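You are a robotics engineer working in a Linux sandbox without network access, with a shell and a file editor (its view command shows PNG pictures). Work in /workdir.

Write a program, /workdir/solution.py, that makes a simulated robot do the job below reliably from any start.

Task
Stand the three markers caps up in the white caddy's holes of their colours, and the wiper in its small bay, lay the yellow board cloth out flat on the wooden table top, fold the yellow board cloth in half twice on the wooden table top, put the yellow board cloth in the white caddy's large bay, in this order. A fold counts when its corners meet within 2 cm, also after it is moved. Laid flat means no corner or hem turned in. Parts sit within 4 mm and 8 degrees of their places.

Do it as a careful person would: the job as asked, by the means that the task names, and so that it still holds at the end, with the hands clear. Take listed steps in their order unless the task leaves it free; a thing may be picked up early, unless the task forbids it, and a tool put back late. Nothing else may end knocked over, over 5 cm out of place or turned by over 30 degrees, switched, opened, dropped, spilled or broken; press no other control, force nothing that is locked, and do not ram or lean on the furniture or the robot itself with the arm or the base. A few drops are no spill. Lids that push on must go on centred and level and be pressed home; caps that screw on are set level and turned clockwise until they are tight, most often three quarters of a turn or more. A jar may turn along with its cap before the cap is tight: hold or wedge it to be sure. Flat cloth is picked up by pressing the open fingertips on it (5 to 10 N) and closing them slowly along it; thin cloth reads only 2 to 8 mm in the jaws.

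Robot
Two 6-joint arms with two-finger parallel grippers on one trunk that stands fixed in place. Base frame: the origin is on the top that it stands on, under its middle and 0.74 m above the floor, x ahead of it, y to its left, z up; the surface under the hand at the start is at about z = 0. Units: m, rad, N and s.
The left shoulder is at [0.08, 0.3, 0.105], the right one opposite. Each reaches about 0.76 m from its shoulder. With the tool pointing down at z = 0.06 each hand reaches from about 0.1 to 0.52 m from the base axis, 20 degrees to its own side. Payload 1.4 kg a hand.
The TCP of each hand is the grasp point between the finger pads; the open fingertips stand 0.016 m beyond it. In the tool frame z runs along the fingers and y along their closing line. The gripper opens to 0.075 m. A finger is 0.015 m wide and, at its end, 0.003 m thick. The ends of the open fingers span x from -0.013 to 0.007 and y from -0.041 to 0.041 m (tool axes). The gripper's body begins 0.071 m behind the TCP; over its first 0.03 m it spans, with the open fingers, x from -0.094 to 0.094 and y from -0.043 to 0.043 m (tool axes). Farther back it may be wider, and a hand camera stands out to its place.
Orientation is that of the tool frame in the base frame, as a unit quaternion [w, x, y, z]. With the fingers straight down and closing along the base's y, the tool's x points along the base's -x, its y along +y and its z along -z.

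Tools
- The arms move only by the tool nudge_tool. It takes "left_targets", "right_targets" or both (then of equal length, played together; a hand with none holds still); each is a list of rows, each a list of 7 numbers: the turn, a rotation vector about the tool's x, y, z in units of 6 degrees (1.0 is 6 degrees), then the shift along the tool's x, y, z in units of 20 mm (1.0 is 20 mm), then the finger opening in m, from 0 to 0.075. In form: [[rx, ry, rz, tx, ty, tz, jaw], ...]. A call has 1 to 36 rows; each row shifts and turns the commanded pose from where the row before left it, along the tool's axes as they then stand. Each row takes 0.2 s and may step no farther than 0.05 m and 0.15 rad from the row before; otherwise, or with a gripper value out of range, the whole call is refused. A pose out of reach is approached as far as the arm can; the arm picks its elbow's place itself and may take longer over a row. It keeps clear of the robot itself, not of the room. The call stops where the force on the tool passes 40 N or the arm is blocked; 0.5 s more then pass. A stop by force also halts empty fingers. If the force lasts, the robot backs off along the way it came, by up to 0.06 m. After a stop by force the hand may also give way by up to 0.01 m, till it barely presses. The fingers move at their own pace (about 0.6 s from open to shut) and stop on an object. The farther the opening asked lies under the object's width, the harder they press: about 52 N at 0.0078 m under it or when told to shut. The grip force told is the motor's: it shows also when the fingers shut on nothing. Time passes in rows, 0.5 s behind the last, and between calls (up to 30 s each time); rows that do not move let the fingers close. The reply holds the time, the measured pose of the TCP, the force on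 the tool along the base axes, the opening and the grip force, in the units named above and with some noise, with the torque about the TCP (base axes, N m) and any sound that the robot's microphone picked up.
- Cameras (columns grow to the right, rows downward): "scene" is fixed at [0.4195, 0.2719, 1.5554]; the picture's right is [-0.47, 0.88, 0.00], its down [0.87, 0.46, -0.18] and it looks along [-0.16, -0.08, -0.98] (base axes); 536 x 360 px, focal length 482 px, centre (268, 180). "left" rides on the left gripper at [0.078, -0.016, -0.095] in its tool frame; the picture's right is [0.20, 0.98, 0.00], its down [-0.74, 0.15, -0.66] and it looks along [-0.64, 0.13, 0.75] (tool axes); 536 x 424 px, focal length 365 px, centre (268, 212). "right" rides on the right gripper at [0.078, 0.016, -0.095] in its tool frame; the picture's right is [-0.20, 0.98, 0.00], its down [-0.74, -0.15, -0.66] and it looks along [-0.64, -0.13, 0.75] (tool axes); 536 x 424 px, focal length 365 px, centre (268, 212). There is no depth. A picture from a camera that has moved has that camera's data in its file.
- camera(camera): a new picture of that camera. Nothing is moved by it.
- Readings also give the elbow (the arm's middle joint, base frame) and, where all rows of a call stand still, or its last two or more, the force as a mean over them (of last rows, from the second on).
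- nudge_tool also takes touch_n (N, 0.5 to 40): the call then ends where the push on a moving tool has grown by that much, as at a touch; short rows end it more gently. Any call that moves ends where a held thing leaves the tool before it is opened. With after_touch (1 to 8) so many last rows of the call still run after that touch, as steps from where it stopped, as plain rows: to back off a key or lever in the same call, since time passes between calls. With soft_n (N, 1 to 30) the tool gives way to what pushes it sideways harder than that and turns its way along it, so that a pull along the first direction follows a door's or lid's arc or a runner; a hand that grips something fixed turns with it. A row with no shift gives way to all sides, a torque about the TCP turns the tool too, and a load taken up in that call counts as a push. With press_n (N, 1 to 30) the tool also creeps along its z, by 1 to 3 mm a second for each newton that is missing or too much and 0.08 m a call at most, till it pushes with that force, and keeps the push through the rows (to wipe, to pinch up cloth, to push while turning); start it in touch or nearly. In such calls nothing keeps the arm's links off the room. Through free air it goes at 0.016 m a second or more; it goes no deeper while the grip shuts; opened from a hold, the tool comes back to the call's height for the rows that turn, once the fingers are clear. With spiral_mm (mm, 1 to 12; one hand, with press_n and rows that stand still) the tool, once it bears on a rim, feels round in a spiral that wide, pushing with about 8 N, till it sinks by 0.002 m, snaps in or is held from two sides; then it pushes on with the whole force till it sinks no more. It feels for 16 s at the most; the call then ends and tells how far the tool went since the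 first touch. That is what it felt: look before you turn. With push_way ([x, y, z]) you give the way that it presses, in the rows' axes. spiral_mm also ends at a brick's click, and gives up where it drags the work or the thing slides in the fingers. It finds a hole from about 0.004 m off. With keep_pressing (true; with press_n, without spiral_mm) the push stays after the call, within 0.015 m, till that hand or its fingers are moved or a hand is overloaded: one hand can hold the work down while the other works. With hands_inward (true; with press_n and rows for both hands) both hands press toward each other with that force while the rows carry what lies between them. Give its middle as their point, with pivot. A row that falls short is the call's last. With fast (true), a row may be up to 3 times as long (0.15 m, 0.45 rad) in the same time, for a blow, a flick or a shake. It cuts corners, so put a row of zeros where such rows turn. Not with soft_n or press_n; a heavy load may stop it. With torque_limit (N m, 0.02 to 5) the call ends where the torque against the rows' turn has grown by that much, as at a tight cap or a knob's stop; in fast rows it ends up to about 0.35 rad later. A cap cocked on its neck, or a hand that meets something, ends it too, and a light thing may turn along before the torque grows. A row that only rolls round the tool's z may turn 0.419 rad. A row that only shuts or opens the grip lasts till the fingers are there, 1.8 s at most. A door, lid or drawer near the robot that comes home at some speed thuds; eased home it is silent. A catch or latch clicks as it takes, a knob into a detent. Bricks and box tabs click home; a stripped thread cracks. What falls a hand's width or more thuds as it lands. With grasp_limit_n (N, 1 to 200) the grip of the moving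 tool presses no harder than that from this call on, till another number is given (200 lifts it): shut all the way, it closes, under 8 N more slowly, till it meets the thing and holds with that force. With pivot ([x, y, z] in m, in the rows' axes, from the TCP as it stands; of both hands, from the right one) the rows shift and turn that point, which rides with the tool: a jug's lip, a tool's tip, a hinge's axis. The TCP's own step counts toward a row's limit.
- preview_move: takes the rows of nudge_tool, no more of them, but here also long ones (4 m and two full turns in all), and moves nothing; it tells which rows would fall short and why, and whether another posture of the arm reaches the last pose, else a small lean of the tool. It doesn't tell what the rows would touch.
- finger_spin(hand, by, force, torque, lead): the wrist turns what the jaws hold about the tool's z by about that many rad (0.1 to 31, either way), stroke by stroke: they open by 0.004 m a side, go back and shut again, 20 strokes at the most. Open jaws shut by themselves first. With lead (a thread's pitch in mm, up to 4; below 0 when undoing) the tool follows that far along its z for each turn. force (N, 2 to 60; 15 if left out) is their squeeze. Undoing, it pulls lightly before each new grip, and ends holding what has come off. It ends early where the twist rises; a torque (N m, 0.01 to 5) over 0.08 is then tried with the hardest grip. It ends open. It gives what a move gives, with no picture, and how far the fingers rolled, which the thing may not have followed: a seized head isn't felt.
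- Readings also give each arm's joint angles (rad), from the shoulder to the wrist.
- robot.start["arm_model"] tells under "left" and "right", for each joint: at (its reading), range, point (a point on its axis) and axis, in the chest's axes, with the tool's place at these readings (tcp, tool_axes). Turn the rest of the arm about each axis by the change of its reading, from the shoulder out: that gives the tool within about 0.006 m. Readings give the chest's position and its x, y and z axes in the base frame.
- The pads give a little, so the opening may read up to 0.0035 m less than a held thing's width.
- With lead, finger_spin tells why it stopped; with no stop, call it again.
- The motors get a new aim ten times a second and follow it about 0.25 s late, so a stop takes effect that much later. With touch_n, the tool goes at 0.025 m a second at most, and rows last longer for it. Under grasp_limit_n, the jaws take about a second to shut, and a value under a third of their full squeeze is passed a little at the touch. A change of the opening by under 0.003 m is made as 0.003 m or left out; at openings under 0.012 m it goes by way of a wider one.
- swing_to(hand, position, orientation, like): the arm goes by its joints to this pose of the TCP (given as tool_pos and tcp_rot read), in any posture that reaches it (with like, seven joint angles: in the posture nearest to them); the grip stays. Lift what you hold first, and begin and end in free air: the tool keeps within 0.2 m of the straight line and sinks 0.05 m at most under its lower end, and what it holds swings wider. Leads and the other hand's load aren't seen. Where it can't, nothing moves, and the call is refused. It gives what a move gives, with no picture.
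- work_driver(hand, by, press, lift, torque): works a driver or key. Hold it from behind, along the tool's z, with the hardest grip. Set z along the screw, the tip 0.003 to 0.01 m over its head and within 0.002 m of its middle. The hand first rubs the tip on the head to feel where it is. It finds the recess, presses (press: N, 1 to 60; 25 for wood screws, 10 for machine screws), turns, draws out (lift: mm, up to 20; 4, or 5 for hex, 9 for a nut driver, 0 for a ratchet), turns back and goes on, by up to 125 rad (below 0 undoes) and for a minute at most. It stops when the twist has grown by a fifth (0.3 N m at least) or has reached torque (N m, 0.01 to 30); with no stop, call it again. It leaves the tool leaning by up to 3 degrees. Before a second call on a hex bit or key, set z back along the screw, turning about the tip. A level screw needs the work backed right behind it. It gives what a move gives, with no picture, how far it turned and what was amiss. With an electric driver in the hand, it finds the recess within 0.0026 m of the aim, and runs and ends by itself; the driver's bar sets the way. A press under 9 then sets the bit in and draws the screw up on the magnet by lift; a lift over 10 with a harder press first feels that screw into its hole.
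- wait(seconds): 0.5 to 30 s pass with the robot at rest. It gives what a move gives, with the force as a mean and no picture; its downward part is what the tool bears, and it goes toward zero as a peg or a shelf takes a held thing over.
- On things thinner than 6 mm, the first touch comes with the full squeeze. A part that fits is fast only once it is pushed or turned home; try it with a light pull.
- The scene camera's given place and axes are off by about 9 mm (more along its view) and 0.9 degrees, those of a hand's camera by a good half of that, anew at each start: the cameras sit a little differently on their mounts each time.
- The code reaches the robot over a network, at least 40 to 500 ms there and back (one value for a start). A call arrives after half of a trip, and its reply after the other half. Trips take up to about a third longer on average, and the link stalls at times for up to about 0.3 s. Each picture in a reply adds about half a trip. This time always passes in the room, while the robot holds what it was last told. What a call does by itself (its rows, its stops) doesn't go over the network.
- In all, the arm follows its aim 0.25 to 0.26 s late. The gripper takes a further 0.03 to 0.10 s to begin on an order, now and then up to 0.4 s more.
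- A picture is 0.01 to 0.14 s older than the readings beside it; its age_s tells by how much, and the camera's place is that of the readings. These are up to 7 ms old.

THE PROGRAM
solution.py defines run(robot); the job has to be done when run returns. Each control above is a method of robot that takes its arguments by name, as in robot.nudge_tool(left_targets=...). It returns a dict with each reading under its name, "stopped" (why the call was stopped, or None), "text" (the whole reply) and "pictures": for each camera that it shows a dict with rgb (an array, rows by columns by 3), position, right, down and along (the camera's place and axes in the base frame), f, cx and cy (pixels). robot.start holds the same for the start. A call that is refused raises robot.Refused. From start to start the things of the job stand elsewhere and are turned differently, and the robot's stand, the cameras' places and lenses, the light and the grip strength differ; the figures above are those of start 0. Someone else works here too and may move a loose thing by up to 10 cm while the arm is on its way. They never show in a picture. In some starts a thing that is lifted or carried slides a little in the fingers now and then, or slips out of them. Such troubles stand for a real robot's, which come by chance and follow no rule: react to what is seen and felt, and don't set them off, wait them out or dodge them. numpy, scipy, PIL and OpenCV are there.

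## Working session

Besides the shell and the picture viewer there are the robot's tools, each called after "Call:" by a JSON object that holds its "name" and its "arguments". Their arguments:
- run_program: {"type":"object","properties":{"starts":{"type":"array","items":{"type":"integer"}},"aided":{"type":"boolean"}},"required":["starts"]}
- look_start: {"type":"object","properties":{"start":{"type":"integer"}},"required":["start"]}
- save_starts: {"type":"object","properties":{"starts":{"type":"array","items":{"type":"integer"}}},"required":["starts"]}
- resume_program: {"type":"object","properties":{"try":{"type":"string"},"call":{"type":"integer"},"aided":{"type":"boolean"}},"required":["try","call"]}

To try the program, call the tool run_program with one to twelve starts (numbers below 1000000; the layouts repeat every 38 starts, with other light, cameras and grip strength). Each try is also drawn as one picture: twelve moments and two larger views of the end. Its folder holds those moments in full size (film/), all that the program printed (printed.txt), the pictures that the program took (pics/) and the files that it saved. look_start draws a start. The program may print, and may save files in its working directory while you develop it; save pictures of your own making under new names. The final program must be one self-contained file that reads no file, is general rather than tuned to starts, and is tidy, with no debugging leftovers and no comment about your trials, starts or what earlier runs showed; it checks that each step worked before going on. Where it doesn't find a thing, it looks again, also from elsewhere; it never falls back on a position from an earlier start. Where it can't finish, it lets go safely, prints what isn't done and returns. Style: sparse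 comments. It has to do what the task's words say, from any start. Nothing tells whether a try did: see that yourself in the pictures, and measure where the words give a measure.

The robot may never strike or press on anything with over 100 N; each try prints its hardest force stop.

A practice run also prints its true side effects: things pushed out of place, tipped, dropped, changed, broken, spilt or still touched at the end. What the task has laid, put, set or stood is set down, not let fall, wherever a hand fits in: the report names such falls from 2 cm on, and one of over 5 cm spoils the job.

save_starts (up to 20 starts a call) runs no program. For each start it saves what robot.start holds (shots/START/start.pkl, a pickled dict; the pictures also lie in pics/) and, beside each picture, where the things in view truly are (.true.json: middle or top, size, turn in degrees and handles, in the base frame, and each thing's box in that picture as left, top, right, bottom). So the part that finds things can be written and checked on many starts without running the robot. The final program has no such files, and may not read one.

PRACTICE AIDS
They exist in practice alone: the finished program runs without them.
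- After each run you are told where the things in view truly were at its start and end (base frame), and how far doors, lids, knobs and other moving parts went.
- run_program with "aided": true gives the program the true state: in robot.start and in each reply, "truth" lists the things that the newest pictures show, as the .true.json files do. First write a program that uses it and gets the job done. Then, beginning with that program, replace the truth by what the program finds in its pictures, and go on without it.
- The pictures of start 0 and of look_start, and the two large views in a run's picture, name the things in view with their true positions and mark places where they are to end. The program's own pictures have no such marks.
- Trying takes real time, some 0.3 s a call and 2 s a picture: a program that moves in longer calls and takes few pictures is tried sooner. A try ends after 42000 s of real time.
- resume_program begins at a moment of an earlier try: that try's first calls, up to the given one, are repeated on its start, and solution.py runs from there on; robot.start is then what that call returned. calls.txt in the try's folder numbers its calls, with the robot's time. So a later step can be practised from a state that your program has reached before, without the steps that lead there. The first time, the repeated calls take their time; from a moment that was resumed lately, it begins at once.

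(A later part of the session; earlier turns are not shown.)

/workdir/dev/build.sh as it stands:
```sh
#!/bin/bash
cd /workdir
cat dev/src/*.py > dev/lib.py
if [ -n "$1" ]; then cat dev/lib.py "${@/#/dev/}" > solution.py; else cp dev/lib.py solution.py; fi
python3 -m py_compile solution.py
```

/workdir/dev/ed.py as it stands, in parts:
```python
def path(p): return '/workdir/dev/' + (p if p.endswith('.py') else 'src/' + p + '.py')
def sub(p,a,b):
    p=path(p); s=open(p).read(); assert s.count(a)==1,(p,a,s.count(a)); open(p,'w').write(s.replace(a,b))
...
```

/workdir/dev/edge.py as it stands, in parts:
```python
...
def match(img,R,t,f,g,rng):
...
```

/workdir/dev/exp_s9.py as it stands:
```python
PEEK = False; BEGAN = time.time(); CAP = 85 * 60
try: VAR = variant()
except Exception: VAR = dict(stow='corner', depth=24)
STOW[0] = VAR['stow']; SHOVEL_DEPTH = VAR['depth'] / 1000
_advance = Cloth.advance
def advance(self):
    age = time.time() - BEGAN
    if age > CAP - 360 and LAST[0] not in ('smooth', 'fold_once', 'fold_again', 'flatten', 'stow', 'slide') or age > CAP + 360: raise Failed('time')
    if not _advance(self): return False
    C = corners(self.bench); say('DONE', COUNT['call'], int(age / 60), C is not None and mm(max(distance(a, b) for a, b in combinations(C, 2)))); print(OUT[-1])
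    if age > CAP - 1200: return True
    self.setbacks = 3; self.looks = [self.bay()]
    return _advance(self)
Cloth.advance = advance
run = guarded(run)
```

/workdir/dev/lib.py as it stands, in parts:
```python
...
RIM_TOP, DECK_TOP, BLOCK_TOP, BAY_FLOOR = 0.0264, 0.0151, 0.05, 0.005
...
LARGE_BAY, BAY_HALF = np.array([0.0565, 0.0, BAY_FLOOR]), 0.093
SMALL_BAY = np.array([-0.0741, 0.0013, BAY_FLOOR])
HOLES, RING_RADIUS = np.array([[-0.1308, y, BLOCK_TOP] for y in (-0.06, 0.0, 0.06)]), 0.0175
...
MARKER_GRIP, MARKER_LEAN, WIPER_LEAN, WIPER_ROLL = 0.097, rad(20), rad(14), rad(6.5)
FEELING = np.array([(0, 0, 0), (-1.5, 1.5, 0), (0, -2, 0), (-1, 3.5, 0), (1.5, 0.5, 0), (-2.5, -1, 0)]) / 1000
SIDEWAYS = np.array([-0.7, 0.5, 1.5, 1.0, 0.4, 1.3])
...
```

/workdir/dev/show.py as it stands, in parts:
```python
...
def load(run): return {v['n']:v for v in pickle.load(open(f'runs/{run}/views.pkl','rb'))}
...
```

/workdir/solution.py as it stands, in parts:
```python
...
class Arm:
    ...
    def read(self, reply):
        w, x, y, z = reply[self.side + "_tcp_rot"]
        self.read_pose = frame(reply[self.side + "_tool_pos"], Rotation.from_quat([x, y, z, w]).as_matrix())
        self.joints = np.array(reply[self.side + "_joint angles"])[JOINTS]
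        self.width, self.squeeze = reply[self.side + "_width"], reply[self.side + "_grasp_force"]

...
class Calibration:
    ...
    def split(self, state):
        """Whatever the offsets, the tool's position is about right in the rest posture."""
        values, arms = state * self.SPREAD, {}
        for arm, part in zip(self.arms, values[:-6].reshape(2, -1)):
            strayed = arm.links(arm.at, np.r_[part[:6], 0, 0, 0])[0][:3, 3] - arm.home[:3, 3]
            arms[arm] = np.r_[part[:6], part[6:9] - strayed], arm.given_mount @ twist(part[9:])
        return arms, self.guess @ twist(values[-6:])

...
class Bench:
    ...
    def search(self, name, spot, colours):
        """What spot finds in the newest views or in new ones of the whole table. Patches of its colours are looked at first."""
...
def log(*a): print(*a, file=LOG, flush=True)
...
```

```bash
cd /workdir; cat > dev/t85.py <<'E'
# wiper: true place at each look that was followed by a descent
import pickle,glob,sys,re,numpy as np
sys.path.insert(0,'dev'); sys.path.insert(0,'.')
import solution as S
class U(pickle.Unpickler):
    def find_class(s,m,n):
        try: return super().find_class(m,n)
        except Exception: return getattr(S,n)
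for d in sorted(sum([glob.glob(f'runs/{r}_start*') for r in sys.argv[1].split(',')],[])):
    V=U(open(d+'/views.pkl','rb')).load(); L=open(d+'/log.txt').read().split('\n')
    calls={int(l.split()[0]):l for l in L if re.match(r'\d+ t',l)}
    out=[]; looks=0
    for v in V:
        T={t['name']:t for t in v['truth'] or []}; w=T.get('orange board wiper')
        if v['side']!='left' or not w or 'white caddy' not in T or w['centre'][1]<.63 or w['centre'][2]<.027: continue
        l=calls.get(v['n']+1,''); looks+=1
        if 'touch_n' in l:
            o=(np.array(w['centre'])-T['white caddy']['centre'])*1000
            p=list(map(float,re.search(r'\[(.*?)\]',l)[1].split())); ok=' g0' in calls.get(v['n']+2,''); q=(v['camera']@np.linalg.inv(v['mount']))[:3,3]*1000
            out.append('%s(%.0f %.0f %d t%d d%.0f %.0f z%.0f)'%('IN' if ok else '',o[0],o[1],w['yaw']%180-90,w['tilt'],p[0]-q[0],p[1]-q[1],p[2]))
    print(d[-12:],'looks',looks,*out)
E
python3 dev/t85.py 086 | cut -c1-1100; grep -n "" runs/086_start120/log.txt | sed -n 150,185p | cut -c1-170
```

```text
086_start118 looks 11 (-75 -2 0 t6 d2 2 z46) (-74 0 0 t6 d-1 0 z46) (-73 -4 0 t6 d-1 -1 z51) (-74 2 0 t7 d2 5 z50) IN(-74 -1 0 t6 d1 2 z39)
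086_start119 looks 4 IN(-72 1 0 t6 d1 2 z38)
086_start120 looks 111 (-75 1 0 t6 d1 -1 z44) (-77 2 0 t6 d4 6 z47) (-75 1 0 t6 d0 -2 z44) (-77 5 0 t6 d5 5 z47) (-73 3 0 t7 d1 -1 z48) (-77 0 0 t6 d0 -1 z45) (-75 2 1 t6 d3 5 z46) (-76 1 0 t6 d1 -3 z43) (-75 6 0 t6 d2 1 z47) (-73 2 0 t6 d3 4 z46) (-78 0 1 t6 d1 -2 z48) (-75 2 0 t6 d4 3 z51) (-77 3 0 t6 d4 5 z50) (-75 5 0 t6 d4 4 z46) (-72 2 0 t6 d2 2 z47) (-76 0 0 t6 d0 -2 z44) (-76 1 0 t6 d1 -2 z44) (-74 3 0 t7 d4 4 z46) (-75 -1 0 t6 d0 -1 z44) (-74 2 0 t7 d4 5 z45) (-78 1 1 t6 d1 -2 z43) (-76 1 0 t6 d6 6 z45) (-76 3 0 t6 d4 5 z45) (-75 1 0 t6 d0 -3 z43) (-74 5 0 t6 d3 4 z46) (-78 0 0 t6 d3 -0 z45) (-75 3 1 t6 d3 3 z46) (-76 2 0 t6 d4 5 z47) (-74 -1 0 t6 d1 -0 z45) (-76 4 1 t6 d2 5 z47) (-72 3 0 t6 d3 3 z47) (-77 1 0 t6 d0 -2 z46) (-75 2 0 t6 d3 4 z47) (-74 0 0 t6 d0 -2 z43) (-75 6 0 t6 d3 4 z46) (-74 3 0 t6 d1 4 z45) (-77 0 0 t6 d1 -1 z43) (-76 1 0 t6 d4 5 z45) (-76 2 0 t6 d3 4 z46) (-76 6 0 t6 d3 1 z47) (-73 2 0 t6 d3 3 z46) (-78 0 0 t6 d2 -1 z45) (-74 1 0 t6 d2 -1 z44) (-76 2 0 t6 d4 6 z46) IN(-75 0 0 t6 d2 -1 z38)
086_start121 looks 6 (-74 2 0 t6 d2 3 z47) (-75 2 0 t6 d4 6 z47) IN(-73 -2 0 t6 d-2 0 z39)
086_start122 looks 3 IN(-71 1 0 t6 d-3 -1 z37)
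086_start123 looks 48 (-73 3 0 t6 d1 5 z49) (-74 4 0 t6 d3 3 z49) (-74 1 1 t7 d0 -2 z46) (-74 6 0 t6 d2 2 z49) (-73 2 0 t6 d2 2 z50) (-76 2 0 t6 d0 2 z51) (-75 5 1 t6 d2 0 z52) (-75 1 0 t6 d3 1 z51) (-74 6 0 t6 d3 1 z51) (-72 3 0 t6 d1 0 z53) (-77 3 0 t6 d3 -1 z52) (-72 2 0 t6 d1 2 z52) (-75 4 0 t6 d3 4 z51) (-74 6 0 t6 d1 -1 z50) (-71 3 0 t6 d1 1 z49) (-76 1 0 t6 d1 -2 z46) (-73 2 0 t6 d2 2 z49) (-74 3 0 t6 d2 2 z49) IN(-74 0 0 t6 d1 -1 z39)
086_start124 looks 2 IN(-74 -1 1 t7 d-1 2 z38)
086_start125 looks 3 IN(-71 1 0 t6 d-4 0 z42)
086_start126 looks 22 (-75 2 0 t7 d3 4 z50) (-76 1 0 t6 d4 6 z50) (-75 -1 0 t6 d2 -1 z48) (-76 6 0 t6 d5 5 z50) (-71 1 0 t6 d1 3 z50) (-76 0 0 t6 d-0 -2 z48) (-75 2 1 t6 d3 4 z48) IN(-74 -1 1 t6 d2 -0 z38)
086_start127 looks 12 (-75 -1 0 t7 d1 2 z44) (-76 0 0 t6 d4 6 z47) (-76 -2 0 t6 d1 0 z48) (-75 3 0 t6 d3 7 z46) IN(-75 1 1 t6 d3 2 z38)
086_start128 looks 13 (-75 1 0 t6 d2 2 z47) (-76 1 0 t6 d3 5 z46) (-76 -1 1 t6 d2 -1 z44) (-74 4 0 t6 d2 3 z46) IN(-72 1 0 t6 d-1 -0 z37)
086_start129 looks 3 IN(-74 -1 0 t6 d-0 2 z38)
150:   miss 1.5 dz 0.1
151:79 t140.0 l5 [165.8 603.4 155.5] w18.4 g51 f1 roll-0.1   
152:   miss 0.5 dz 0.3
153:80 camera left
154:   fit 80 marker_edges 0.79 41 [-88.8   0.   40.8] [-0.  20.  -0.2]
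155:   fit 80 caddy_edges 0.84 171 [307.  662.1  -1.3] [-0.4  0.6 -0.9]
156:   miss 1.3 dz 0.6
157:81 t143.3 l8 [166.4 602.8 106.2] w18.4 g50 f3 roll-0.4 {'touch_n': 5}  
158:82 t144.3 l1 [166.9 602.5 101.3] w46.4 g0 f-0 roll-0.2   
159:83 t145.7 l4 [167.7 601.7 167.2] w46.4 g0 f-1 roll0.6   
160:84 camera left
161:   fit 84 marker_edges 0.76 92 [172.2 603.8  11. ] [ -0.9 -89.7   0.3]
162:85 t151.9 l27 [301.4 500.  125.1] w75.1 g0 f-0 roll0.4   
163:86 camera left
164:   fit 86 wiper_edges 0.89 94 [343.5 507.5  -2.3] [0.  0.  1.8]
165:87 t153.5 l4 [336.8 508.3  57.1] w57.1 g0 f1 roll0.2   
166:88 camera left
167:   fit 88 wiper_edges 0.89 74 [344.4 508.5  -2.2] [-0.1  0.2  2.1]
168:89 t155.3 l5 [334.7 507.6  51.9] w57.1 g0 f0 roll0.1   
169:   miss 0.6 dz 3.0
170:90 t156.9 l4 [335.4 508.7  29.2] w57.1 g0 f1 roll-0.3 {'touch_n': 6}  
171:91 t158.7 l1 [334.5 508.3  28.4] w41.0 g51 f2 roll-0.4   
172:92 t162.4 l15 [295.6 656.9  85.8] w41.0 g51 f-2 roll6.7   
173:93 t163.8 l4 [242.4 659.7  66.5] w41.0 g50 f-0 roll7.5   
174:94 camera left
175:   fit 94 wiper_edges 0.90 60 [-2.   0.2 31.9] [  -0.  -165.9    0.4]
176:   fit 94 caddy_edges 0.78 62 [303.5 669.3   1.6] [ 0.6  0.5 -0.3]
177:   miss 9.1 dz 11.2
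178:95 t165.2 l3 [236.8 660.2  67.9] w41.0 g51 f-1 roll6.7   
179:96 t166.8 l5 [235.8 660.   60.6] w41.0 g51 f0 roll6.5   
180:   miss 2.8 dz 5.3
181:97 t168.4 l5 [232.3 660.4  56.1] w41.0 g52 f0 roll6.5   
182:   miss 1.1 dz 0.8
183:98 camera left
184:   fit 98 wiper_edges 0.98 65 [-1.6  0.1 31. ] [   0.1 -165.3    0.5]
185:   fit 98 caddy_edges 0.69 60 [303.9 669.2   1.2] [ 0.4  0.5 -0.2]
```

```bash
cd /workdir; cat > dev/e3.py <<'E'
import sys; sys.path.insert(0,'dev')
from ed import *
sub('g_parts','[(0, 0, 0), (-1.5, 1.5, 0), (0, -2, 0), (-1, 3.5, 0), (1.5, 0.5, 0), (-2.5, -1, 0)]','[(0, 0, 0), (1, -2, 0), (-1.5, 1, 0), (2, 0.5, 0), (-1, -2.5, 0), (0, 2.5, 0), (2.5, -3, 0)]')
sub('d_things','[-0.0741, 0.0013, BAY_FLOOR]','[-0.0728, 0.0, BAY_FLOOR]')
E
python3 dev/e3.py; dev/build.sh dbg.py dbgc.py hooks.py var_stow.py exp_s9.py; python3 -c "import solution"; for i in 1 2 3 4 5 6; do echo "stow='corner',depth=24"; echo "stow='corner',depth=21"; done > dev/queue.txt; cat dev/queue.txt | wc -l
```

```text
12
```

Call:
{"name": "run_program", "arguments": {"starts": [130,131,132,133,134,135,136,137,138,139,140,141], "aided": true}}

```text
start 130: the program ran to its end; ended at 2056 s after 1360 calls; force stops 0; side effects: none; picture: runs/087_start130/film.png
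truly, at the start (base frame, m): red board marker middle [0.337, 0.257, 0.01], turned 81.0 degrees; green board marker middle [0.39, 0.321, 0.01], turned 103.0 degrees; blue board marker middle [0.396, 0.399, 0.01], turned 84.0 degrees; orange board wiper middle [0.314, 0.506, 0.015], turned 168.0 degrees; yellow board cloth middle [0.189, 0.436, 0.018], its own corners [[0.189, 0.353, 0.001], [0.083, 0.466, 0.002], [0.147, 0.486, 0.019], [0.291, 0.414, 0.001]], 29% lying open; wooden table top top [0.151, 0.035, 0.0], turned 90.0 degrees; white caddy's large bay top [0.36, 0.665, 0.005], turned 90.0 degrees; blue t-shirt middle [0.267, -0.162, 0.025], its own corners (two of the hem, then the upper outer ends) [[0.353, -0.161, 0.002], [0.269, -0.129, 0.014], [0.29, -0.261, 0.001], [0.283, -0.088, 0.001]], the middle of its top edge [0.201, -0.249, 0.003], 19% lying open; folded blue t-shirt middle [0.315, -0.532, 0.031], turned 91.0 degrees; folded blue t-shirt middle [0.307, -0.537, 0.01], turned 89.0 degrees; white caddy middle [0.303, 0.665, 0.025], turned 90.0 degrees
truly, at the end (base frame, m): red board marker middle [0.173, 0.605, 0.072], turned 3.0 degrees; green board marker middle [0.173, 0.663, 0.072], turned 4.0 degrees; blue board marker middle [0.173, 0.723, 0.072], turned 4.0 degrees; orange board wiper middle [0.231, 0.664, 0.02], turned -90.0 degrees; yellow board cloth middle [0.36, 0.675, 0.01], its own corners [[0.423, 0.603, 0.006], [0.422, 0.6, 0.02], [0.424, 0.597, 0.014], [0.425, 0.606, 0.007]], 26% lying open; wooden table top top [0.151, 0.035, 0.0], turned 90.0 degrees; white caddy's large bay top [0.36, 0.665, 0.005], turned 90.0 degrees; blue t-shirt middle [0.267, -0.162, 0.025], its own corners (two of the hem, then the upper outer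 ends) [[0.353, -0.161, 0.002], [0.269, -0.129, 0.014], [0.29, -0.261, 0.001], [0.283, -0.088, 0.001]], the middle of its top edge [0.201, -0.249, 0.003], 19% lying open; white caddy middle [0.304, 0.665, 0.025], turned 90.0 degrees; folded blue t-shirt middle [0.315, -0.532, 0.031], turned 91.0 degrees; folded blue t-shirt middle [0.307, -0.537, 0.01], turned 89.0 degrees
DONE 1356 66 15

start 131: the program ran to its end; ended at 2308 s after 1464 calls; force stops 0; side effects: none; picture: runs/087_start131/film.png
truly, at the start (base frame, m): red board marker middle [0.368, 0.292, 0.01], turned 93.0 degrees; green board marker middle [0.416, 0.364, 0.01], turned 91.0 degrees; blue board marker middle [0.379, 0.43, 0.01], turned 102.0 degrees; orange board wiper middle [0.362, 0.52, 0.015], turned -167.0 degrees; yellow board cloth middle [0.189, 0.436, 0.018], its own corners [[0.189, 0.353, 0.001], [0.083, 0.466, 0.002], [0.147, 0.486, 0.019], [0.291, 0.414, 0.001]], 29% lying open; wooden table top top [0.151, 0.035, 0.0], turned 90.0 degrees; white caddy's large bay top [0.36, 0.665, 0.005], turned 90.0 degrees; blue t-shirt middle [0.267, -0.162, 0.025], its own corners (two of the hem, then the upper outer ends) [[0.353, -0.161, 0.002], [0.269, -0.129, 0.014], [0.29, -0.261, 0.001], [0.283, -0.088, 0.001]], the middle of its top edge [0.201, -0.249, 0.003], 19% lying open; folded blue t-shirt middle [0.315, -0.532, 0.031], turned 91.0 degrees; folded blue t-shirt middle [0.307, -0.537, 0.01], turned 89.0 degrees; white caddy middle [0.303, 0.665, 0.025], turned 90.0 degrees
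truly, at the end (base frame, m): red board marker middle [0.173, 0.606, 0.072], turned 0.0 degrees; green board marker middle [0.173, 0.666, 0.072], turned -3.0 degrees; blue board marker middle [0.173, 0.726, 0.072], turned -1.0 degrees; orange board wiper middle [0.231, 0.666, 0.02], turned -91.0 degrees; yellow board cloth middle [0.284, 0.147, 0.005], its own corners [[0.459, 0.255, 0.007], [0.231, 0.271, 0.001], [0.201, 0.041, 0.007], [0.36, -0.013, 0.018]], 71% lying open; wooden table top top [0.151, 0.035, 0.0], turned 90.0 degrees; white caddy's large bay top [0.361, 0.665, 0.005], turned 90.0 degrees; blue t-shirt middle [0.267, -0.162, 0.025], its own corners (two of the hem, then the upper outer ends) [[0.353, -0.161, 0.002], [0.269, -0.129, 0.014], [0.29, -0.261, 0.001], [0.283, -0.088, 0.001]], the middle of its top edge [0.201, -0.249, 0.003], 19% lying open; white caddy middle [0.304, 0.665, 0.025], turned 90.0 degrees; folded blue t-shirt middle [0.315, -0.532, 0.031], turned 91.0 degrees; folded blue t-shirt middle [0.307, -0.537, 0.01], turned 89.0 degrees
DONE 777 40 9
DONE 1227 60 11
Stopped: time. Not done: spreading, folding and stowing the cloth.

start 132: the program ran to its end; ended at 2534 s after 1237 calls; force stops 0; side effects: none; picture: runs/087_start132/film.png
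truly, at the start (base frame, m): red board marker middle [0.377, 0.376, 0.01], turned 96.0 degrees; green board marker middle [0.315, 0.269, 0.01], turned 54.0 degrees; blue board marker middle [0.4, 0.427, 0.01], turned 100.0 degrees; orange board wiper middle [0.424, 0.5, 0.015], turned -178.0 degrees; yellow board cloth middle [0.189, 0.436, 0.018], its own corners [[0.189, 0.353, 0.001], [0.083, 0.466, 0.002], [0.147, 0.486, 0.019], [0.291, 0.414, 0.001]], 29% lying open; wooden table top top [0.151, 0.035, 0.0], turned 90.0 degrees; white caddy's large bay top [0.36, 0.665, 0.005], turned 90.0 degrees; blue t-shirt middle [0.267, -0.162, 0.025], its own corners (two of the hem, then the upper outer ends) [[0.353, -0.161, 0.002], [0.269, -0.129, 0.014], [0.29, -0.261, 0.001], [0.283, -0.088, 0.001]], the middle of its top edge [0.201, -0.249, 0.003], 19% lying open; folded blue t-shirt middle [0.315, -0.532, 0.031], turned 91.0 degrees; folded blue t-shirt middle [0.307, -0.537, 0.01], turned 89.0 degrees; white caddy middle [0.303, 0.665, 0.025], turned 90.0 degrees
truly, at the end (base frame, m): red board marker middle [0.173, 0.604, 0.072], turned 4.0 degrees; green board marker middle [0.173, 0.667, 0.072], turned 4.0 degrees; blue board marker middle [0.171, 0.726, 0.072], turned 4.0 degrees; orange board wiper middle [0.229, 0.664, 0.02], turned -89.0 degrees; yellow board cloth middle [0.25, 0.214, 0.011], its own corners [[0.213, 0.079, 0.009], [0.152, 0.119, 0.002], [0.302, 0.335, 0.003], [0.241, 0.217, 0.02]], 35% lying open; wooden table top top [0.151, 0.035, 0.0], turned 90.0 degrees; white caddy's large bay top [0.36, 0.665, 0.005], turned 90.0 degrees; blue t-shirt middle [0.267, -0.162, 0.025], its own corners (two of the hem, then the upper outer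 ends) [[0.353, -0.161, 0.002], [0.269, -0.129, 0.014], [0.29, -0.261, 0.001], [0.283, -0.088, 0.001]], the middle of its top edge [0.201, -0.249, 0.003], 19% lying open; white caddy middle [0.304, 0.665, 0.025], turned 90.0 degrees; folded blue t-shirt middle [0.315, -0.532, 0.031], turned 91.0 degrees; folded blue t-shirt middle [0.307, -0.537, 0.01], turned 89.0 degrees
Stopped: time. Not done: spreading, folding and stowing the cloth.

start 133: the program ran to its end; ended at 2440 s after 1492 calls; force stops 0; side effects: none; picture: runs/087_start133/film.png
truly, at the start (base frame, m): red board marker middle [0.304, 0.266, 0.01], turned 106.0 degrees; green board marker middle [0.312, 0.339, 0.01], turned 107.0 degrees; blue board marker middle [0.394, 0.409, 0.01], turned 105.0 degrees; orange board wiper middle [0.357, 0.506, 0.015], turned 161.0 degrees; yellow board cloth middle [0.189, 0.436, 0.018], its own corners [[0.189, 0.353, 0.001], [0.083, 0.466, 0.002], [0.147, 0.486, 0.019], [0.291, 0.414, 0.001]], 29% lying open; wooden table top top [0.151, 0.035, 0.0], turned 90.0 degrees; white caddy's large bay top [0.36, 0.665, 0.005], turned 90.0 degrees; blue t-shirt middle [0.267, -0.162, 0.025], its own corners (two of the hem, then the upper outer ends) [[0.353, -0.161, 0.002], [0.269, -0.129, 0.014], [0.29, -0.261, 0.001], [0.283, -0.088, 0.001]], the middle of its top edge [0.201, -0.249, 0.003], 19% lying open; folded blue t-shirt middle [0.315, -0.532, 0.031], turned 91.0 degrees; folded blue t-shirt middle [0.307, -0.537, 0.01], turned 89.0 degrees; white caddy middle [0.303, 0.665, 0.025], turned 90.0 degrees
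truly, at the end (base frame, m): red board marker middle [0.173, 0.606, 0.072], turned 2.0 degrees; green board marker middle [0.172, 0.666, 0.072], turned -1.0 degrees; blue board marker middle [0.172, 0.726, 0.072], turned 3.0 degrees; orange board wiper middle [0.231, 0.666, 0.02], turned -90.0 degrees; yellow board cloth middle [0.312, 0.125, 0.018], its own corners [[0.183, 0.151, 0.001], [0.282, 0.176, 0.007], [0.463, 0.146, 0.007], [0.304, 0.079, 0.003]], 24% lying open; wooden table top top [0.151, 0.035, 0.0], turned 90.0 degrees; white caddy's large bay top [0.36, 0.665, 0.005], turned 90.0 degrees; blue t-shirt middle [0.267, -0.162, 0.025], its own corners (two of the hem, then the upper outer ends) [[0.353, -0.161, 0.002], [0.269, -0.129, 0.014], [0.29, -0.261, 0.001], [0.283, -0.088, 0.001]], the middle of its top edge [0.201, -0.249, 0.003], 19% lying open; white caddy middle [0.304, 0.665, 0.025], turned 90.0 degrees; folded blue t-shirt middle [0.315, -0.532, 0.031], turned 91.0 degrees; folded blue t-shirt middle [0.307, -0.537, 0.01], turned 89.0 degrees
Stopped: time. Not done: spreading, folding and stowing the cloth.

start 134: the program ran to its end; ended at 479 s after 274 calls; force stops 0; side effects: board cloth on the floor; picture: runs/087_start134/film.png
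truly, at the start (base frame, m): red board marker middle [0.38, 0.385, 0.01], turned 86.0 degrees; green board marker middle [0.379, 0.256, 0.01], turned 103.0 degrees; blue board marker middle [0.41, 0.448, 0.01], turned 85.0 degrees; orange board wiper middle [0.359, 0.511, 0.015], turned -179.0 degrees; yellow board cloth middle [0.189, 0.436, 0.018], its own corners [[0.189, 0.353, 0.001], [0.083, 0.466, 0.002], [0.147, 0.486, 0.019], [0.291, 0.414, 0.001]], 29% lying open; wooden table top top [0.151, 0.035, 0.0], turned 90.0 degrees; white caddy's large bay top [0.36, 0.665, 0.005], turned 90.0 degrees; white caddy middle [0.303, 0.665, 0.025], turned 90.0 degrees; blue t-shirt middle [0.267, -0.162, 0.025], its own corners (two of the hem, then the upper outer ends) [[0.353, -0.161, 0.002], [0.269, -0.129, 0.014], [0.29, -0.261, 0.001], [0.283, -0.088, 0.001]], the middle of its top edge [0.201, -0.249, 0.003], 19% lying open; folded blue t-shirt middle [0.315, -0.532, 0.031], turned 91.0 degrees; folded blue t-shirt middle [0.307, -0.537, 0.01], turned 89.0 degrees
truly, at the end (base frame, m): red board marker middle [0.174, 0.604, 0.072], turned 3.0 degrees; green board marker middle [0.173, 0.664, 0.072], turned 3.0 degrees; blue board marker middle [0.172, 0.726, 0.072], turned 2.0 degrees; orange board wiper middle [0.232, 0.664, 0.02], turned -90.0 degrees; wooden table top top [0.151, 0.035, 0.0], turned 90.0 degrees; white caddy's large bay top [0.361, 0.665, 0.005], turned 90.0 degrees; blue t-shirt middle [0.267, -0.162, 0.025], its own corners (two of the hem, then the upper outer ends) [[0.353, -0.161, 0.002], [0.269, -0.129, 0.014], [0.29, -0.261, 0.001], [0.283, -0.088, 0.001]], the middle of its top edge [0.201, -0.249, 0.003], 19% lying open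; white caddy middle [0.304, 0.665, 0.025], turned 90.0 degrees; folded blue t-shirt middle [0.315, -0.532, 0.031], turned 91.0 degrees; folded blue t-shirt middle [0.307, -0.537, 0.01], turned 89.0 degrees
Stopped: the cloth was not found. Not done: spreading, folding and stowing the cloth.

start 135: the program ran to its end; ended at 2539 s after 1489 calls; force stops 0; side effects: none; picture: runs/087_start135/film.png
truly, at the start (base frame, m): red board marker middle [0.402, 0.384, 0.01], turned 89.0 degrees; green board marker middle [0.363, 0.246, 0.01], turned 86.0 degrees; blue board marker middle [0.304, 0.321, 0.01], turned 107.0 degrees; orange board wiper middle [0.367, 0.522, 0.015], turned 172.0 degrees; yellow board cloth middle [0.189, 0.436, 0.018], its own corners [[0.189, 0.353, 0.001], [0.083, 0.466, 0.002], [0.147, 0.486, 0.019], [0.291, 0.414, 0.001]], 29% lying open; wooden table top top [0.151, 0.035, 0.0], turned 90.0 degrees; white caddy's large bay top [0.36, 0.665, 0.005], turned 90.0 degrees; blue t-shirt middle [0.267, -0.162, 0.025], its own corners (two of the hem, then the upper outer ends) [[0.353, -0.161, 0.002], [0.269, -0.129, 0.014], [0.29, -0.261, 0.001], [0.283, -0.088, 0.001]], the middle of its top edge [0.201, -0.249, 0.003], 19% lying open; folded blue t-shirt middle [0.315, -0.532, 0.031], turned 91.0 degrees; folded blue t-shirt middle [0.307, -0.537, 0.01], turned 89.0 degrees; white caddy middle [0.303, 0.665, 0.025], turned 90.0 degrees
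truly, at the end (base frame, m): red board marker middle [0.173, 0.603, 0.072], turned 4.0 degrees; green board marker middle [0.173, 0.663, 0.072], turned -1.0 degrees; blue board marker middle [0.173, 0.723, 0.072], turned -2.0 degrees; orange board wiper middle [0.232, 0.665, 0.02], turned -90.0 degrees; yellow board cloth middle [0.264, 0.137, 0.007], its own corners [[0.323, 0.217, 0.002], [0.229, 0.05, 0.012], [0.201, 0.265, 0.01], [0.434, 0.202, 0.001]], 50% lying open; wooden table top top [0.151, 0.035, 0.0], turned 90.0 degrees; white caddy's large bay top [0.361, 0.665, 0.005], turned 90.0 degrees; blue t-shirt middle [0.267, -0.162, 0.025], its own corners (two of the hem, then the upper outer ends) [[0.353, -0.161, 0.002], [0.269, -0.129, 0.014], [0.29, -0.261, 0.001], [0.283, -0.088, 0.001]], the middle of its top edge [0.201, -0.249, 0.003], 19% lying open; white caddy middle [0.304, 0.665, 0.025], turned 90.0 degrees; folded blue t-shirt middle [0.315, -0.532, 0.031], turned 91.0 degrees; folded blue t-shirt middle [0.307, -0.537, 0.01], turned 89.0 degrees
Stopped: time. Not done: spreading, folding and stowing the cloth.

start 136: the program ran to its end; ended at 2669 s after 1531 calls; force stops 0; side effects: none; picture: runs/087_start136/film.png
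truly, at the start (base frame, m): red board marker middle [0.36, 0.376, 0.01], turned 94.0 degrees; green board marker middle [0.258, 0.295, 0.01], turned 130.0 degrees; blue board marker middle [0.389, 0.441, 0.01], turned 76.0 degrees; orange board wiper middle [0.349, 0.519, 0.015], turned 174.0 degrees; yellow board cloth middle [0.189, 0.436, 0.018], its own corners [[0.189, 0.353, 0.001], [0.083, 0.466, 0.002], [0.147, 0.486, 0.019], [0.291, 0.414, 0.001]], 29% lying open; wooden table top top [0.151, 0.035, 0.0], turned 90.0 degrees; white caddy's large bay top [0.36, 0.665, 0.005], turned 90.0 degrees; blue t-shirt middle [0.267, -0.162, 0.025], its own corners (two of the hem, then the upper outer ends) [[0.353, -0.161, 0.002], [0.269, -0.129, 0.014], [0.29, -0.261, 0.001], [0.283, -0.088, 0.001]], the middle of its top edge [0.201, -0.249, 0.003], 19% lying open; folded blue t-shirt middle [0.315, -0.532, 0.031], turned 91.0 degrees; folded blue t-shirt middle [0.307, -0.537, 0.01], turned 89.0 degrees; white caddy middle [0.303, 0.665, 0.025], turned 90.0 degrees
truly, at the end (base frame, m): red board marker middle [0.173, 0.603, 0.072], turned -1.0 degrees; green board marker middle [0.173, 0.663, 0.072], turned -1.0 degrees; blue board marker middle [0.173, 0.722, 0.072], turned -1.0 degrees; orange board wiper middle [0.231, 0.663, 0.02], turned -90.0 degrees; yellow board cloth middle [0.344, 0.136, 0.002], its own corners [[0.477, 0.292, 0.003], [0.2, 0.245, 0.001], [0.206, -0.02, 0.003], [0.5, -0.001, 0.005]], 98% lying open; wooden table top top [0.151, 0.035, 0.0], turned 90.0 degrees; white caddy's large bay top [0.36, 0.665, 0.005], turned 90.0 degrees; blue t-shirt middle [0.267, -0.162, 0.025], its own corners (two of the hem, then the upper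 outer ends) [[0.353, -0.161, 0.002], [0.269, -0.129, 0.014], [0.29, -0.261, 0.001], [0.283, -0.088, 0.001]], the middle of its top edge [0.201, -0.249, 0.003], 19% lying open; white caddy middle [0.304, 0.664, 0.025], turned 90.0 degrees; folded blue t-shirt middle [0.315, -0.532, 0.031], turned 91.0 degrees; folded blue t-shirt middle [0.307, -0.537, 0.01], turned 89.0 degrees
DONE 727 39 45
Stopped: time. Not done: spreading, folding and stowing the cloth.

start 137: the program ran to its end; ended at 2706 s after 1433 calls; force stops 0; side effects: none; picture: runs/087_start137/film.png
truly, at the start (base frame, m): red board marker middle [0.379, 0.379, 0.01], turned 90.0 degrees; green board marker middle [0.273, 0.309, 0.01], turned 90.0 degrees; blue board marker middle [0.405, 0.439, 0.01], turned 97.0 degrees; orange board wiper middle [0.407, 0.508, 0.015], turned -179.0 degrees; yellow board cloth middle [0.189, 0.436, 0.018], its own corners [[0.189, 0.353, 0.001], [0.083, 0.466, 0.002], [0.147, 0.486, 0.019], [0.291, 0.414, 0.001]], 29% lying open; wooden table top top [0.151, 0.035, 0.0], turned 90.0 degrees; white caddy's large bay top [0.36, 0.665, 0.005], turned 90.0 degrees; blue t-shirt middle [0.267, -0.162, 0.025], its own corners (two of the hem, then the upper outer ends) [[0.353, -0.161, 0.002], [0.269, -0.129, 0.014], [0.29, -0.261, 0.001], [0.283, -0.088, 0.001]], the middle of its top edge [0.201, -0.249, 0.003], 19% lying open; folded blue t-shirt middle [0.315, -0.532, 0.031], turned 91.0 degrees; folded blue t-shirt middle [0.307, -0.537, 0.01], turned 89.0 degrees; white caddy middle [0.303, 0.665, 0.025], turned 90.0 degrees
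truly, at the end (base frame, m): red board marker middle [0.176, 0.604, 0.072], turned -1.0 degrees; green board marker middle [0.176, 0.666, 0.072], turned -1.0 degrees; blue board marker middle [0.175, 0.724, 0.072], turned 0.0 degrees; orange board wiper middle [0.234, 0.666, 0.02], turned -90.0 degrees; yellow board cloth middle [0.352, 0.105, 0.002], its own corners [[0.501, -0.043, 0.001], [0.217, -0.028, 0.021], [0.203, 0.244, 0.001], [0.495, 0.246, 0.001]], 97% lying open; wooden table top top [0.151, 0.035, 0.0], turned 90.0 degrees; white caddy's large bay top [0.363, 0.666, 0.005], turned 90.0 degrees; blue t-shirt middle [0.267, -0.162, 0.025], its own corners (two of the hem, then the upper outer ends) [[0.353, -0.161, 0.002], [0.269, -0.129, 0.014], [0.29, -0.261, 0.001], [0.283, -0.088, 0.001]], the middle of its top edge [0.201, -0.249, 0.003], 19% lying open; white caddy middle [0.307, 0.666, 0.025], turned 90.0 degrees; folded blue t-shirt middle [0.315, -0.532, 0.031], turned 91.0 degrees; folded blue t-shirt middle [0.307, -0.537, 0.01], turned 89.0 degrees
DONE 532 25 7
Stopped: time. Not done: spreading, folding and stowing the cloth.

start 138: the program ran to its end; ended at 2686 s after 1400 calls; force stops 0; side effects: none; picture: runs/087_start138/film.png
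truly, at the start (base frame, m): red board marker middle [0.326, 0.249, 0.01], turned 92.0 degrees; green board marker middle [0.412, 0.3, 0.01], turned 91.0 degrees; blue board marker middle [0.399, 0.405, 0.01], turned 109.0 degrees; orange board wiper middle [0.391, 0.494, 0.015], turned 174.0 degrees; yellow board cloth middle [0.189, 0.436, 0.018], its own corners [[0.189, 0.353, 0.001], [0.083, 0.466, 0.002], [0.147, 0.486, 0.019], [0.291, 0.414, 0.001]], 29% lying open; wooden table top top [0.151, 0.035, 0.0], turned 90.0 degrees; white caddy's large bay top [0.36, 0.665, 0.005], turned 90.0 degrees; blue t-shirt middle [0.267, -0.162, 0.025], its own corners (two of the hem, then the upper outer ends) [[0.353, -0.161, 0.002], [0.269, -0.129, 0.014], [0.29, -0.261, 0.001], [0.283, -0.088, 0.001]], the middle of its top edge [0.201, -0.249, 0.003], 19% lying open; folded blue t-shirt middle [0.315, -0.532, 0.031], turned 91.0 degrees; folded blue t-shirt middle [0.307, -0.537, 0.01], turned 89.0 degrees; white caddy middle [0.303, 0.665, 0.025], turned 90.0 degrees
truly, at the end (base frame, m): red board marker middle [0.173, 0.606, 0.072], turned 4.0 degrees; green board marker middle [0.173, 0.666, 0.072], turned 3.0 degrees; blue board marker middle [0.173, 0.725, 0.072], turned 3.0 degrees; orange board wiper middle [0.229, 0.664, 0.02], turned -89.0 degrees; yellow board cloth middle [0.355, 0.667, 0.01], its own corners [[0.414, 0.595, 0.008], [0.417, 0.594, 0.006], [0.423, 0.59, 0.018], [0.416, 0.588, 0.017]], 27% lying open; wooden table top top [0.151, 0.035, 0.0], turned 90.0 degrees; white caddy's large bay top [0.36, 0.665, 0.005], turned 90.0 degrees; blue t-shirt middle [0.267, -0.162, 0.025], its own corners (two of the hem, then the upper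 outer ends) [[0.353, -0.161, 0.002], [0.269, -0.129, 0.014], [0.29, -0.261, 0.001], [0.283, -0.088, 0.001]], the middle of its top edge [0.201, -0.249, 0.003], 19% lying open; white caddy middle [0.304, 0.665, 0.025], turned 90.0 degrees; folded blue t-shirt middle [0.315, -0.532, 0.031], turned 91.0 degrees; folded blue t-shirt middle [0.307, -0.537, 0.01], turned 89.0 degrees
DONE 528 26 8
DONE 843 44 9
DONE 1084 64 9
DONE 1396 82 14

start 139: the program ran to its end; ended at 2601 s after 1686 calls; force stops 0; side effects: none; picture: runs/087_start139/film.png
truly, at the start (base frame, m): red board marker middle [0.386, 0.388, 0.01], turned 93.0 degrees; green board marker middle [0.389, 0.216, 0.01], turned 81.0 degrees; orange board wiper middle [0.362, 0.518, 0.015], turned -174.0 degrees; yellow board cloth middle [0.189, 0.436, 0.018], its own corners [[0.189, 0.353, 0.001], [0.083, 0.466, 0.002], [0.147, 0.486, 0.019], [0.291, 0.414, 0.001]], 29% lying open; wooden table top top [0.151, 0.035, 0.0], turned 90.0 degrees; white caddy's large bay top [0.36, 0.665, 0.005], turned 90.0 degrees; blue t-shirt middle [0.267, -0.162, 0.025], its own corners (two of the hem, then the upper outer ends) [[0.353, -0.161, 0.002], [0.269, -0.129, 0.014], [0.29, -0.261, 0.001], [0.283, -0.088, 0.001]], the middle of its top edge [0.201, -0.249, 0.003], 19% lying open; folded blue t-shirt middle [0.315, -0.532, 0.031], turned 91.0 degrees; folded blue t-shirt middle [0.307, -0.537, 0.01], turned 89.0 degrees; white caddy middle [0.303, 0.665, 0.025], turned 90.0 degrees
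truly, at the end (base frame, m): red board marker middle [0.173, 0.605, 0.072], turned -1.0 degrees; green board marker middle [0.172, 0.666, 0.072], turned -1.0 degrees; blue board marker middle [0.171, 0.726, 0.072], turned -1.0 degrees; orange board wiper middle [0.231, 0.665, 0.02], turned -90.0 degrees; yellow board cloth middle [0.228, 0.14, 0.026], its own corners [[0.291, 0.143, 0.006], [0.309, 0.142, 0.005], [0.267, 0.087, 0.001], [0.222, 0.132, 0.001]], 15% lying open; wooden table top top [0.151, 0.035, 0.0], turned 90.0 degrees; white caddy's large bay top [0.36, 0.665, 0.005], turned 90.0 degrees; blue t-shirt middle [0.267, -0.162, 0.025], its own corners (two of the hem, then the upper outer ends) [[0.353, -0.161, 0.002], [0.269, -0.129, 0.014], [0.29, -0.261, 0.001], [0.283, -0.088, 0.001]], the middle of its top edge [0.201, -0.249, 0.003], 19% lying open; white caddy middle [0.304, 0.665, 0.025], turned 90.0 degrees; folded blue t-shirt middle [0.315, -0.532, 0.031], turned 91.0 degrees; folded blue t-shirt middle [0.307, -0.537, 0.01], turned 89.0 degrees
DONE 1335 63 13
Stopped: time. Not done: spreading, folding and stowing the cloth.

start 140: the program ran to its end; ended at 2300 s after 1381 calls; force stops 0; side effects: none; picture: runs/087_start140/film.png
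truly, at the start (base frame, m): red board marker middle [0.408, 0.269, 0.01], turned 113.0 degrees; green board marker middle [0.352, 0.357, 0.01], turned 85.0 degrees; blue board marker middle [0.408, 0.423, 0.01], turned 103.0 degrees; orange board wiper middle [0.373, 0.502, 0.015], turned -176.0 degrees; yellow board cloth middle [0.189, 0.436, 0.018], its own corners [[0.189, 0.353, 0.001], [0.083, 0.466, 0.002], [0.147, 0.486, 0.019], [0.291, 0.414, 0.001]], 29% lying open; wooden table top top [0.151, 0.035, 0.0], turned 90.0 degrees; white caddy's large bay top [0.36, 0.665, 0.005], turned 90.0 degrees; blue t-shirt middle [0.267, -0.162, 0.025], its own corners (two of the hem, then the upper outer ends) [[0.353, -0.161, 0.002], [0.269, -0.129, 0.014], [0.29, -0.261, 0.001], [0.283, -0.088, 0.001]], the middle of its top edge [0.201, -0.249, 0.003], 19% lying open; folded blue t-shirt middle [0.315, -0.532, 0.031], turned 91.0 degrees; folded blue t-shirt middle [0.307, -0.537, 0.01], turned 89.0 degrees; white caddy middle [0.303, 0.665, 0.025], turned 90.0 degrees
truly, at the end (base frame, m): red board marker middle [0.173, 0.603, 0.072], turned -2.0 degrees; green board marker middle [0.171, 0.663, 0.072], turned -1.0 degrees; blue board marker middle [0.171, 0.723, 0.072], turned -2.0 degrees; orange board wiper middle [0.231, 0.664, 0.02], turned -90.0 degrees; yellow board cloth middle [0.357, 0.664, 0.009], its own corners [[0.432, 0.595, 0.009], [0.428, 0.601, 0.008], [0.43, 0.601, 0.006], [0.43, 0.595, 0.013]], 26% lying open; wooden table top top [0.151, 0.035, 0.0], turned 90.0 degrees; white caddy's large bay top [0.36, 0.665, 0.005], turned 90.0 degrees; blue t-shirt middle [0.267, -0.162, 0.025], its own corners (two of the hem, then the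 upper outer ends) [[0.353, -0.161, 0.002], [0.269, -0.129, 0.014], [0.29, -0.261, 0.001], [0.283, -0.088, 0.001]], the middle of its top edge [0.201, -0.249, 0.003], 19% lying open; white caddy middle [0.304, 0.665, 0.025], turned 90.0 degrees; folded blue t-shirt middle [0.315, -0.532, 0.031], turned 91.0 degrees; folded blue t-shirt middle [0.307, -0.537, 0.01], turned 89.0 degrees
DONE 378 18 10
DONE 782 39 9
DONE 1092 57 9
DONE 1377 73 9

start 141: the program ran to its end; ended at 3011 s after 1765 calls; force stops 0; side effects: none; picture: runs/087_start141/film.png
truly, at the start (base frame, m): red board marker middle [0.386, 0.375, 0.01], turned 91.0 degrees; green board marker middle [0.344, 0.248, 0.01], turned 113.0 degrees; blue board marker middle [0.384, 0.425, 0.01], turned 98.0 degrees; orange board wiper middle [0.344, 0.503, 0.015], turned -155.0 degrees; yellow board cloth middle [0.189, 0.436, 0.018], its own corners [[0.189, 0.353, 0.001], [0.083, 0.466, 0.002], [0.147, 0.486, 0.019], [0.291, 0.414, 0.001]], 29% lying open; wooden table top top [0.151, 0.035, 0.0], turned 90.0 degrees; white caddy's large bay top [0.36, 0.665, 0.005], turned 90.0 degrees; blue t-shirt middle [0.267, -0.162, 0.025], its own corners (two of the hem, then the upper outer ends) [[0.353, -0.161, 0.002], [0.269, -0.129, 0.014], [0.29, -0.261, 0.001], [0.283, -0.088, 0.001]], the middle of its top edge [0.201, -0.249, 0.003], 19% lying open; folded blue t-shirt middle [0.315, -0.532, 0.031], turned 91.0 degrees; folded blue t-shirt middle [0.307, -0.537, 0.01], turned 89.0 degrees; white caddy middle [0.303, 0.665, 0.025], turned 90.0 degrees
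truly, at the end (base frame, m): red board marker middle [0.174, 0.607, 0.072], turned 3.0 degrees; green board marker middle [0.173, 0.666, 0.072], turned 3.0 degrees; blue board marker middle [0.173, 0.727, 0.072], turned 3.0 degrees; orange board wiper middle [0.231, 0.667, 0.02], turned -90.0 degrees; yellow board cloth middle [0.293, 0.138, 0.004], its own corners [[0.225, 0.279, 0.018], [0.203, 0.032, 0.044], [0.409, 0.101, 0.002], [0.448, 0.253, 0.01]], 68% lying open; wooden table top top [0.151, 0.035, 0.0], turned 90.0 degrees; white caddy's large bay top [0.361, 0.665, 0.005], turned 90.0 degrees; blue t-shirt middle [0.267, -0.162, 0.025], its own corners (two of the hem, then the upper outer ends) [[0.353, -0.161, 0.002], [0.269, -0.129, 0.014], [0.29, -0.261, 0.001], [0.283, -0.088, 0.001]], the middle of its top edge [0.201, -0.249, 0.003], 19% lying open; white caddy middle [0.304, 0.665, 0.025], turned 90.0 degrees; folded blue t-shirt middle [0.315, -0.532, 0.031], turned 91.0 degrees; folded blue t-shirt middle [0.307, -0.537, 0.01], turned 89.0 degrees
DONE 1095 46 20
Stopped: time. Not done: spreading, folding and stowing the cloth.
```

```bash
cd /workdir; n=$(grep -n '^== ' runs/087_start134/log.txt | tail -4 | head -1 | cut -d: -f1); grep '^== ' runs/087_start134/log.txt | tail -14; sed -n "$n,\$p" runs/087_start134/log.txt | cut -c1-200 | head -90
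```

```text
== insert_marker call 76 02:58:17
== pick_wiper call 85 02:58:40
== seat_wiper call 92 02:58:50
== press_home call 114 02:59:21
== put_away call 120 02:59:26
== spread call 132 02:59:42
== unfurl call 132 02:59:42
== lay call 168 03:02:57
== spread call 181 03:03:54
== lay call 194 03:04:35
== spread call 207 03:05:29
== lay call 214 03:05:55
== set_down call 216 03:06:37
== set_down call 268 03:07:35
== spread call 207 03:05:29
208 t395.1 l15 [456.2 216.   45.5] w25.1 g0 f1 roll-3.3 r15 [442.9  17.8  47.1] w24.8 g0 f2 roll2.7   
209 camera left
  sight [457, 202, 0] [0, 0, 0]
210 camera right
  sight [448, 25, 0] [-1, 0, 0]
  TRUTH hover [[[225, 251, 1], [244, -9, 1], [457, 1, 1], [468, 236, 5]], 0.73, 0.03]
211 t397.9 l4 [455.9 204.   17.3] w25.2 g0 f4 roll-2.8 r4 [445.9  22.5  17.2] w24.8 g0 f1 roll2.6   
212 t399.2 l2 [456.  204.   16.9] w25.2 g0 f6 roll-2.6 r2 [445.7  22.9  14.9] w24.9 g0 f4 roll2.5 {'press_n': 6, 'push_way': [0.2923717047225904, 0.0, 0.9563047559625567]}  
213 t401.0 l1 [453.1 203.6  17.2] w1.1 g51 f7 roll-3.4 r1 [446.   23.6  14.8] w1.3 g51 f6 roll2.3 {'press_n': 6, 'push_way': [0.2923717047225904, 0.0, 0.9563047559625567]}  
214 t402.6 l3 [447.  203.6  36.5] w0.8 g51 f-0 roll-3.5 r3 [438.5  23.7  28.1] w1.0 g50 f-0 roll3.4   
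SCOOP {'kind': 'spread', 'arm': 'l', 'n': 214, 'depth': 16, 'gap': 9, 'tilt': 2.8, 'io': -0.98, 'lean': 17, 'true_tilt': 2.6, 'true_gap': 10.2, 'z': 0.7, 'w': 0.8, 'held': True}
SCOOP {'kind': 'spread', 'arm': 'r', 'n': 214, 'depth': 16, 'gap': 9, 'tilt': 2.8, 'io': -0.73, 'lean': 17, 'true_tilt': 2.5, 'true_gap': 10.6, 'z': -1.2, 'w': 1.0, 'held': True}
== lay call 214 03:05:55
215 t406.3 l13 [533.3 226.9 351.9] w0.8 g51 f-5 roll38.2 r13 [532.1  34.2 359. ] w1.1 g51 f3 roll-35.6   
216 t410.4 l16 [300.  227.   72.6] w0.8 g51 f-1 roll0.7 r16 [298.7  38.   66.3] w0.0 g39 f0 roll0.5  stopped in row 13 (right hand): the held thing left the tool; the comm 
  !! carry the cloth slipped out
== set_down call 216 03:06:37
217 t411.7 l1 [300.1 227.1  72.6] w39.8 g0 f0 roll0.7 r1 [298.4  38.2  66.5] w40.0 g0 f-0 roll0.5   
218 t413.2 l3 [299.7 227.  120. ] w39.8 g0 f-0 roll0.4 r3 [298.6  37.6 112.4] w40.0 g0 f-1 roll0.9   
219 t415.4 l6 [271.  248.  127.5] w74.8 g0 f0 roll0.6 r6 [170.9 -21.8 126.9] w75.0 g0 f1 roll-0.2   
220 camera left
221 camera right
222 t419.9 l13 [399.5 266.2 125.7] w74.8 g0 f-0 roll0.4 r13 [372.5 -26.4 127.3] w75.0 g0 f-4 roll-0.6   
223 camera left
224 camera right
225 camera scene
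226 t423.5 l4 [279.1 243.9 125.3] w74.8 g0 f1 roll0.3   
227 camera left
228 camera scene
229 t426.8 l6 [272.3 376.4 123.5] w74.8 g0 f1 roll-0.2   
230 camera left
231 camera scene
232 t430.2 l7 [187.6 482.9 126.1] w74.8 g0 f2 roll0.0   
233 camera left
234 camera scene
235 t435.4 l16 [206.9 129.  124.8] w74.8 g0 f0 roll-0.0   
236 camera left
237 camera scene
238 t440.6 l16 [206.2 585.9 178.9] w74.8 g0 f-4 roll-0.1   
239 camera left
240 camera scene
241 t443.3 l3 [191. 650. 181.] w74.8 g0 f1 roll-0.0   
242 camera left
243 camera scene
244 t446.5 l6 [ 78.5 526.4 125.7] w74.8 g0 f2 roll-0.0   
245 camera left
246 camera scene
247 t449.6 l5 [104.2 422.2 124.6] w74.8 g0 f1 roll-0.2   
248 camera left
249 camera scene
250 t453.4 l9 [187.7 322.6 122.2] w74.8 g0 f0 roll0.2   
251 camera left
252 camera scene
253 t457.4 l10 [145.7 200.1 124.6] w74.8 g0 f-1 roll0.2   
254 camera left
255 camera scene
256 t461.0 r8 [ 260.  -281.4  140.3] w75.0 g0 f2 roll-0.1   
257 t463.1 l6 [243.4  34.4 125.7] w74.8 g0 f-2 roll0.0   
258 camera left
259 camera scene
260 t466.3 l6 [354.5 161.6 125.8] w74.8 g0 f-1 roll0.2   
261 camera left
262 camera scene
263 t469.6 l6 [383.7 329.  123.8] w74.8 g0 f2 roll0.1   
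264 camera left
265 camera scene
266 t472.8 l6 [325.  485.6 123.8] w74.8 g0 f-1 roll0.1   
267 camera left
268 camera scene
  !! search the cloth was not found
== set_down call 268 03:07:35
269 t475.4 l1 [324.1 486.4 123.9] w39.8 g0 f2 roll-0.1 r1 [ 258.9 -282.   139.3] w40.0 g0 f0 roll0.1   
270 t476.9 l3 [324.3 486.3 172.5] w39.8 g0 f-2 roll-0.2 r3 [ 258.6 -283.   187.8] w40.0 g0 f-1 roll0.2   
271 t478.8 l5 [201.7 439.4 142. ] w74.8 g0 f2 roll-0.4 r5 [ 260.1 -281.7  141.9] w75.0 g0 f0 roll0.0   
```

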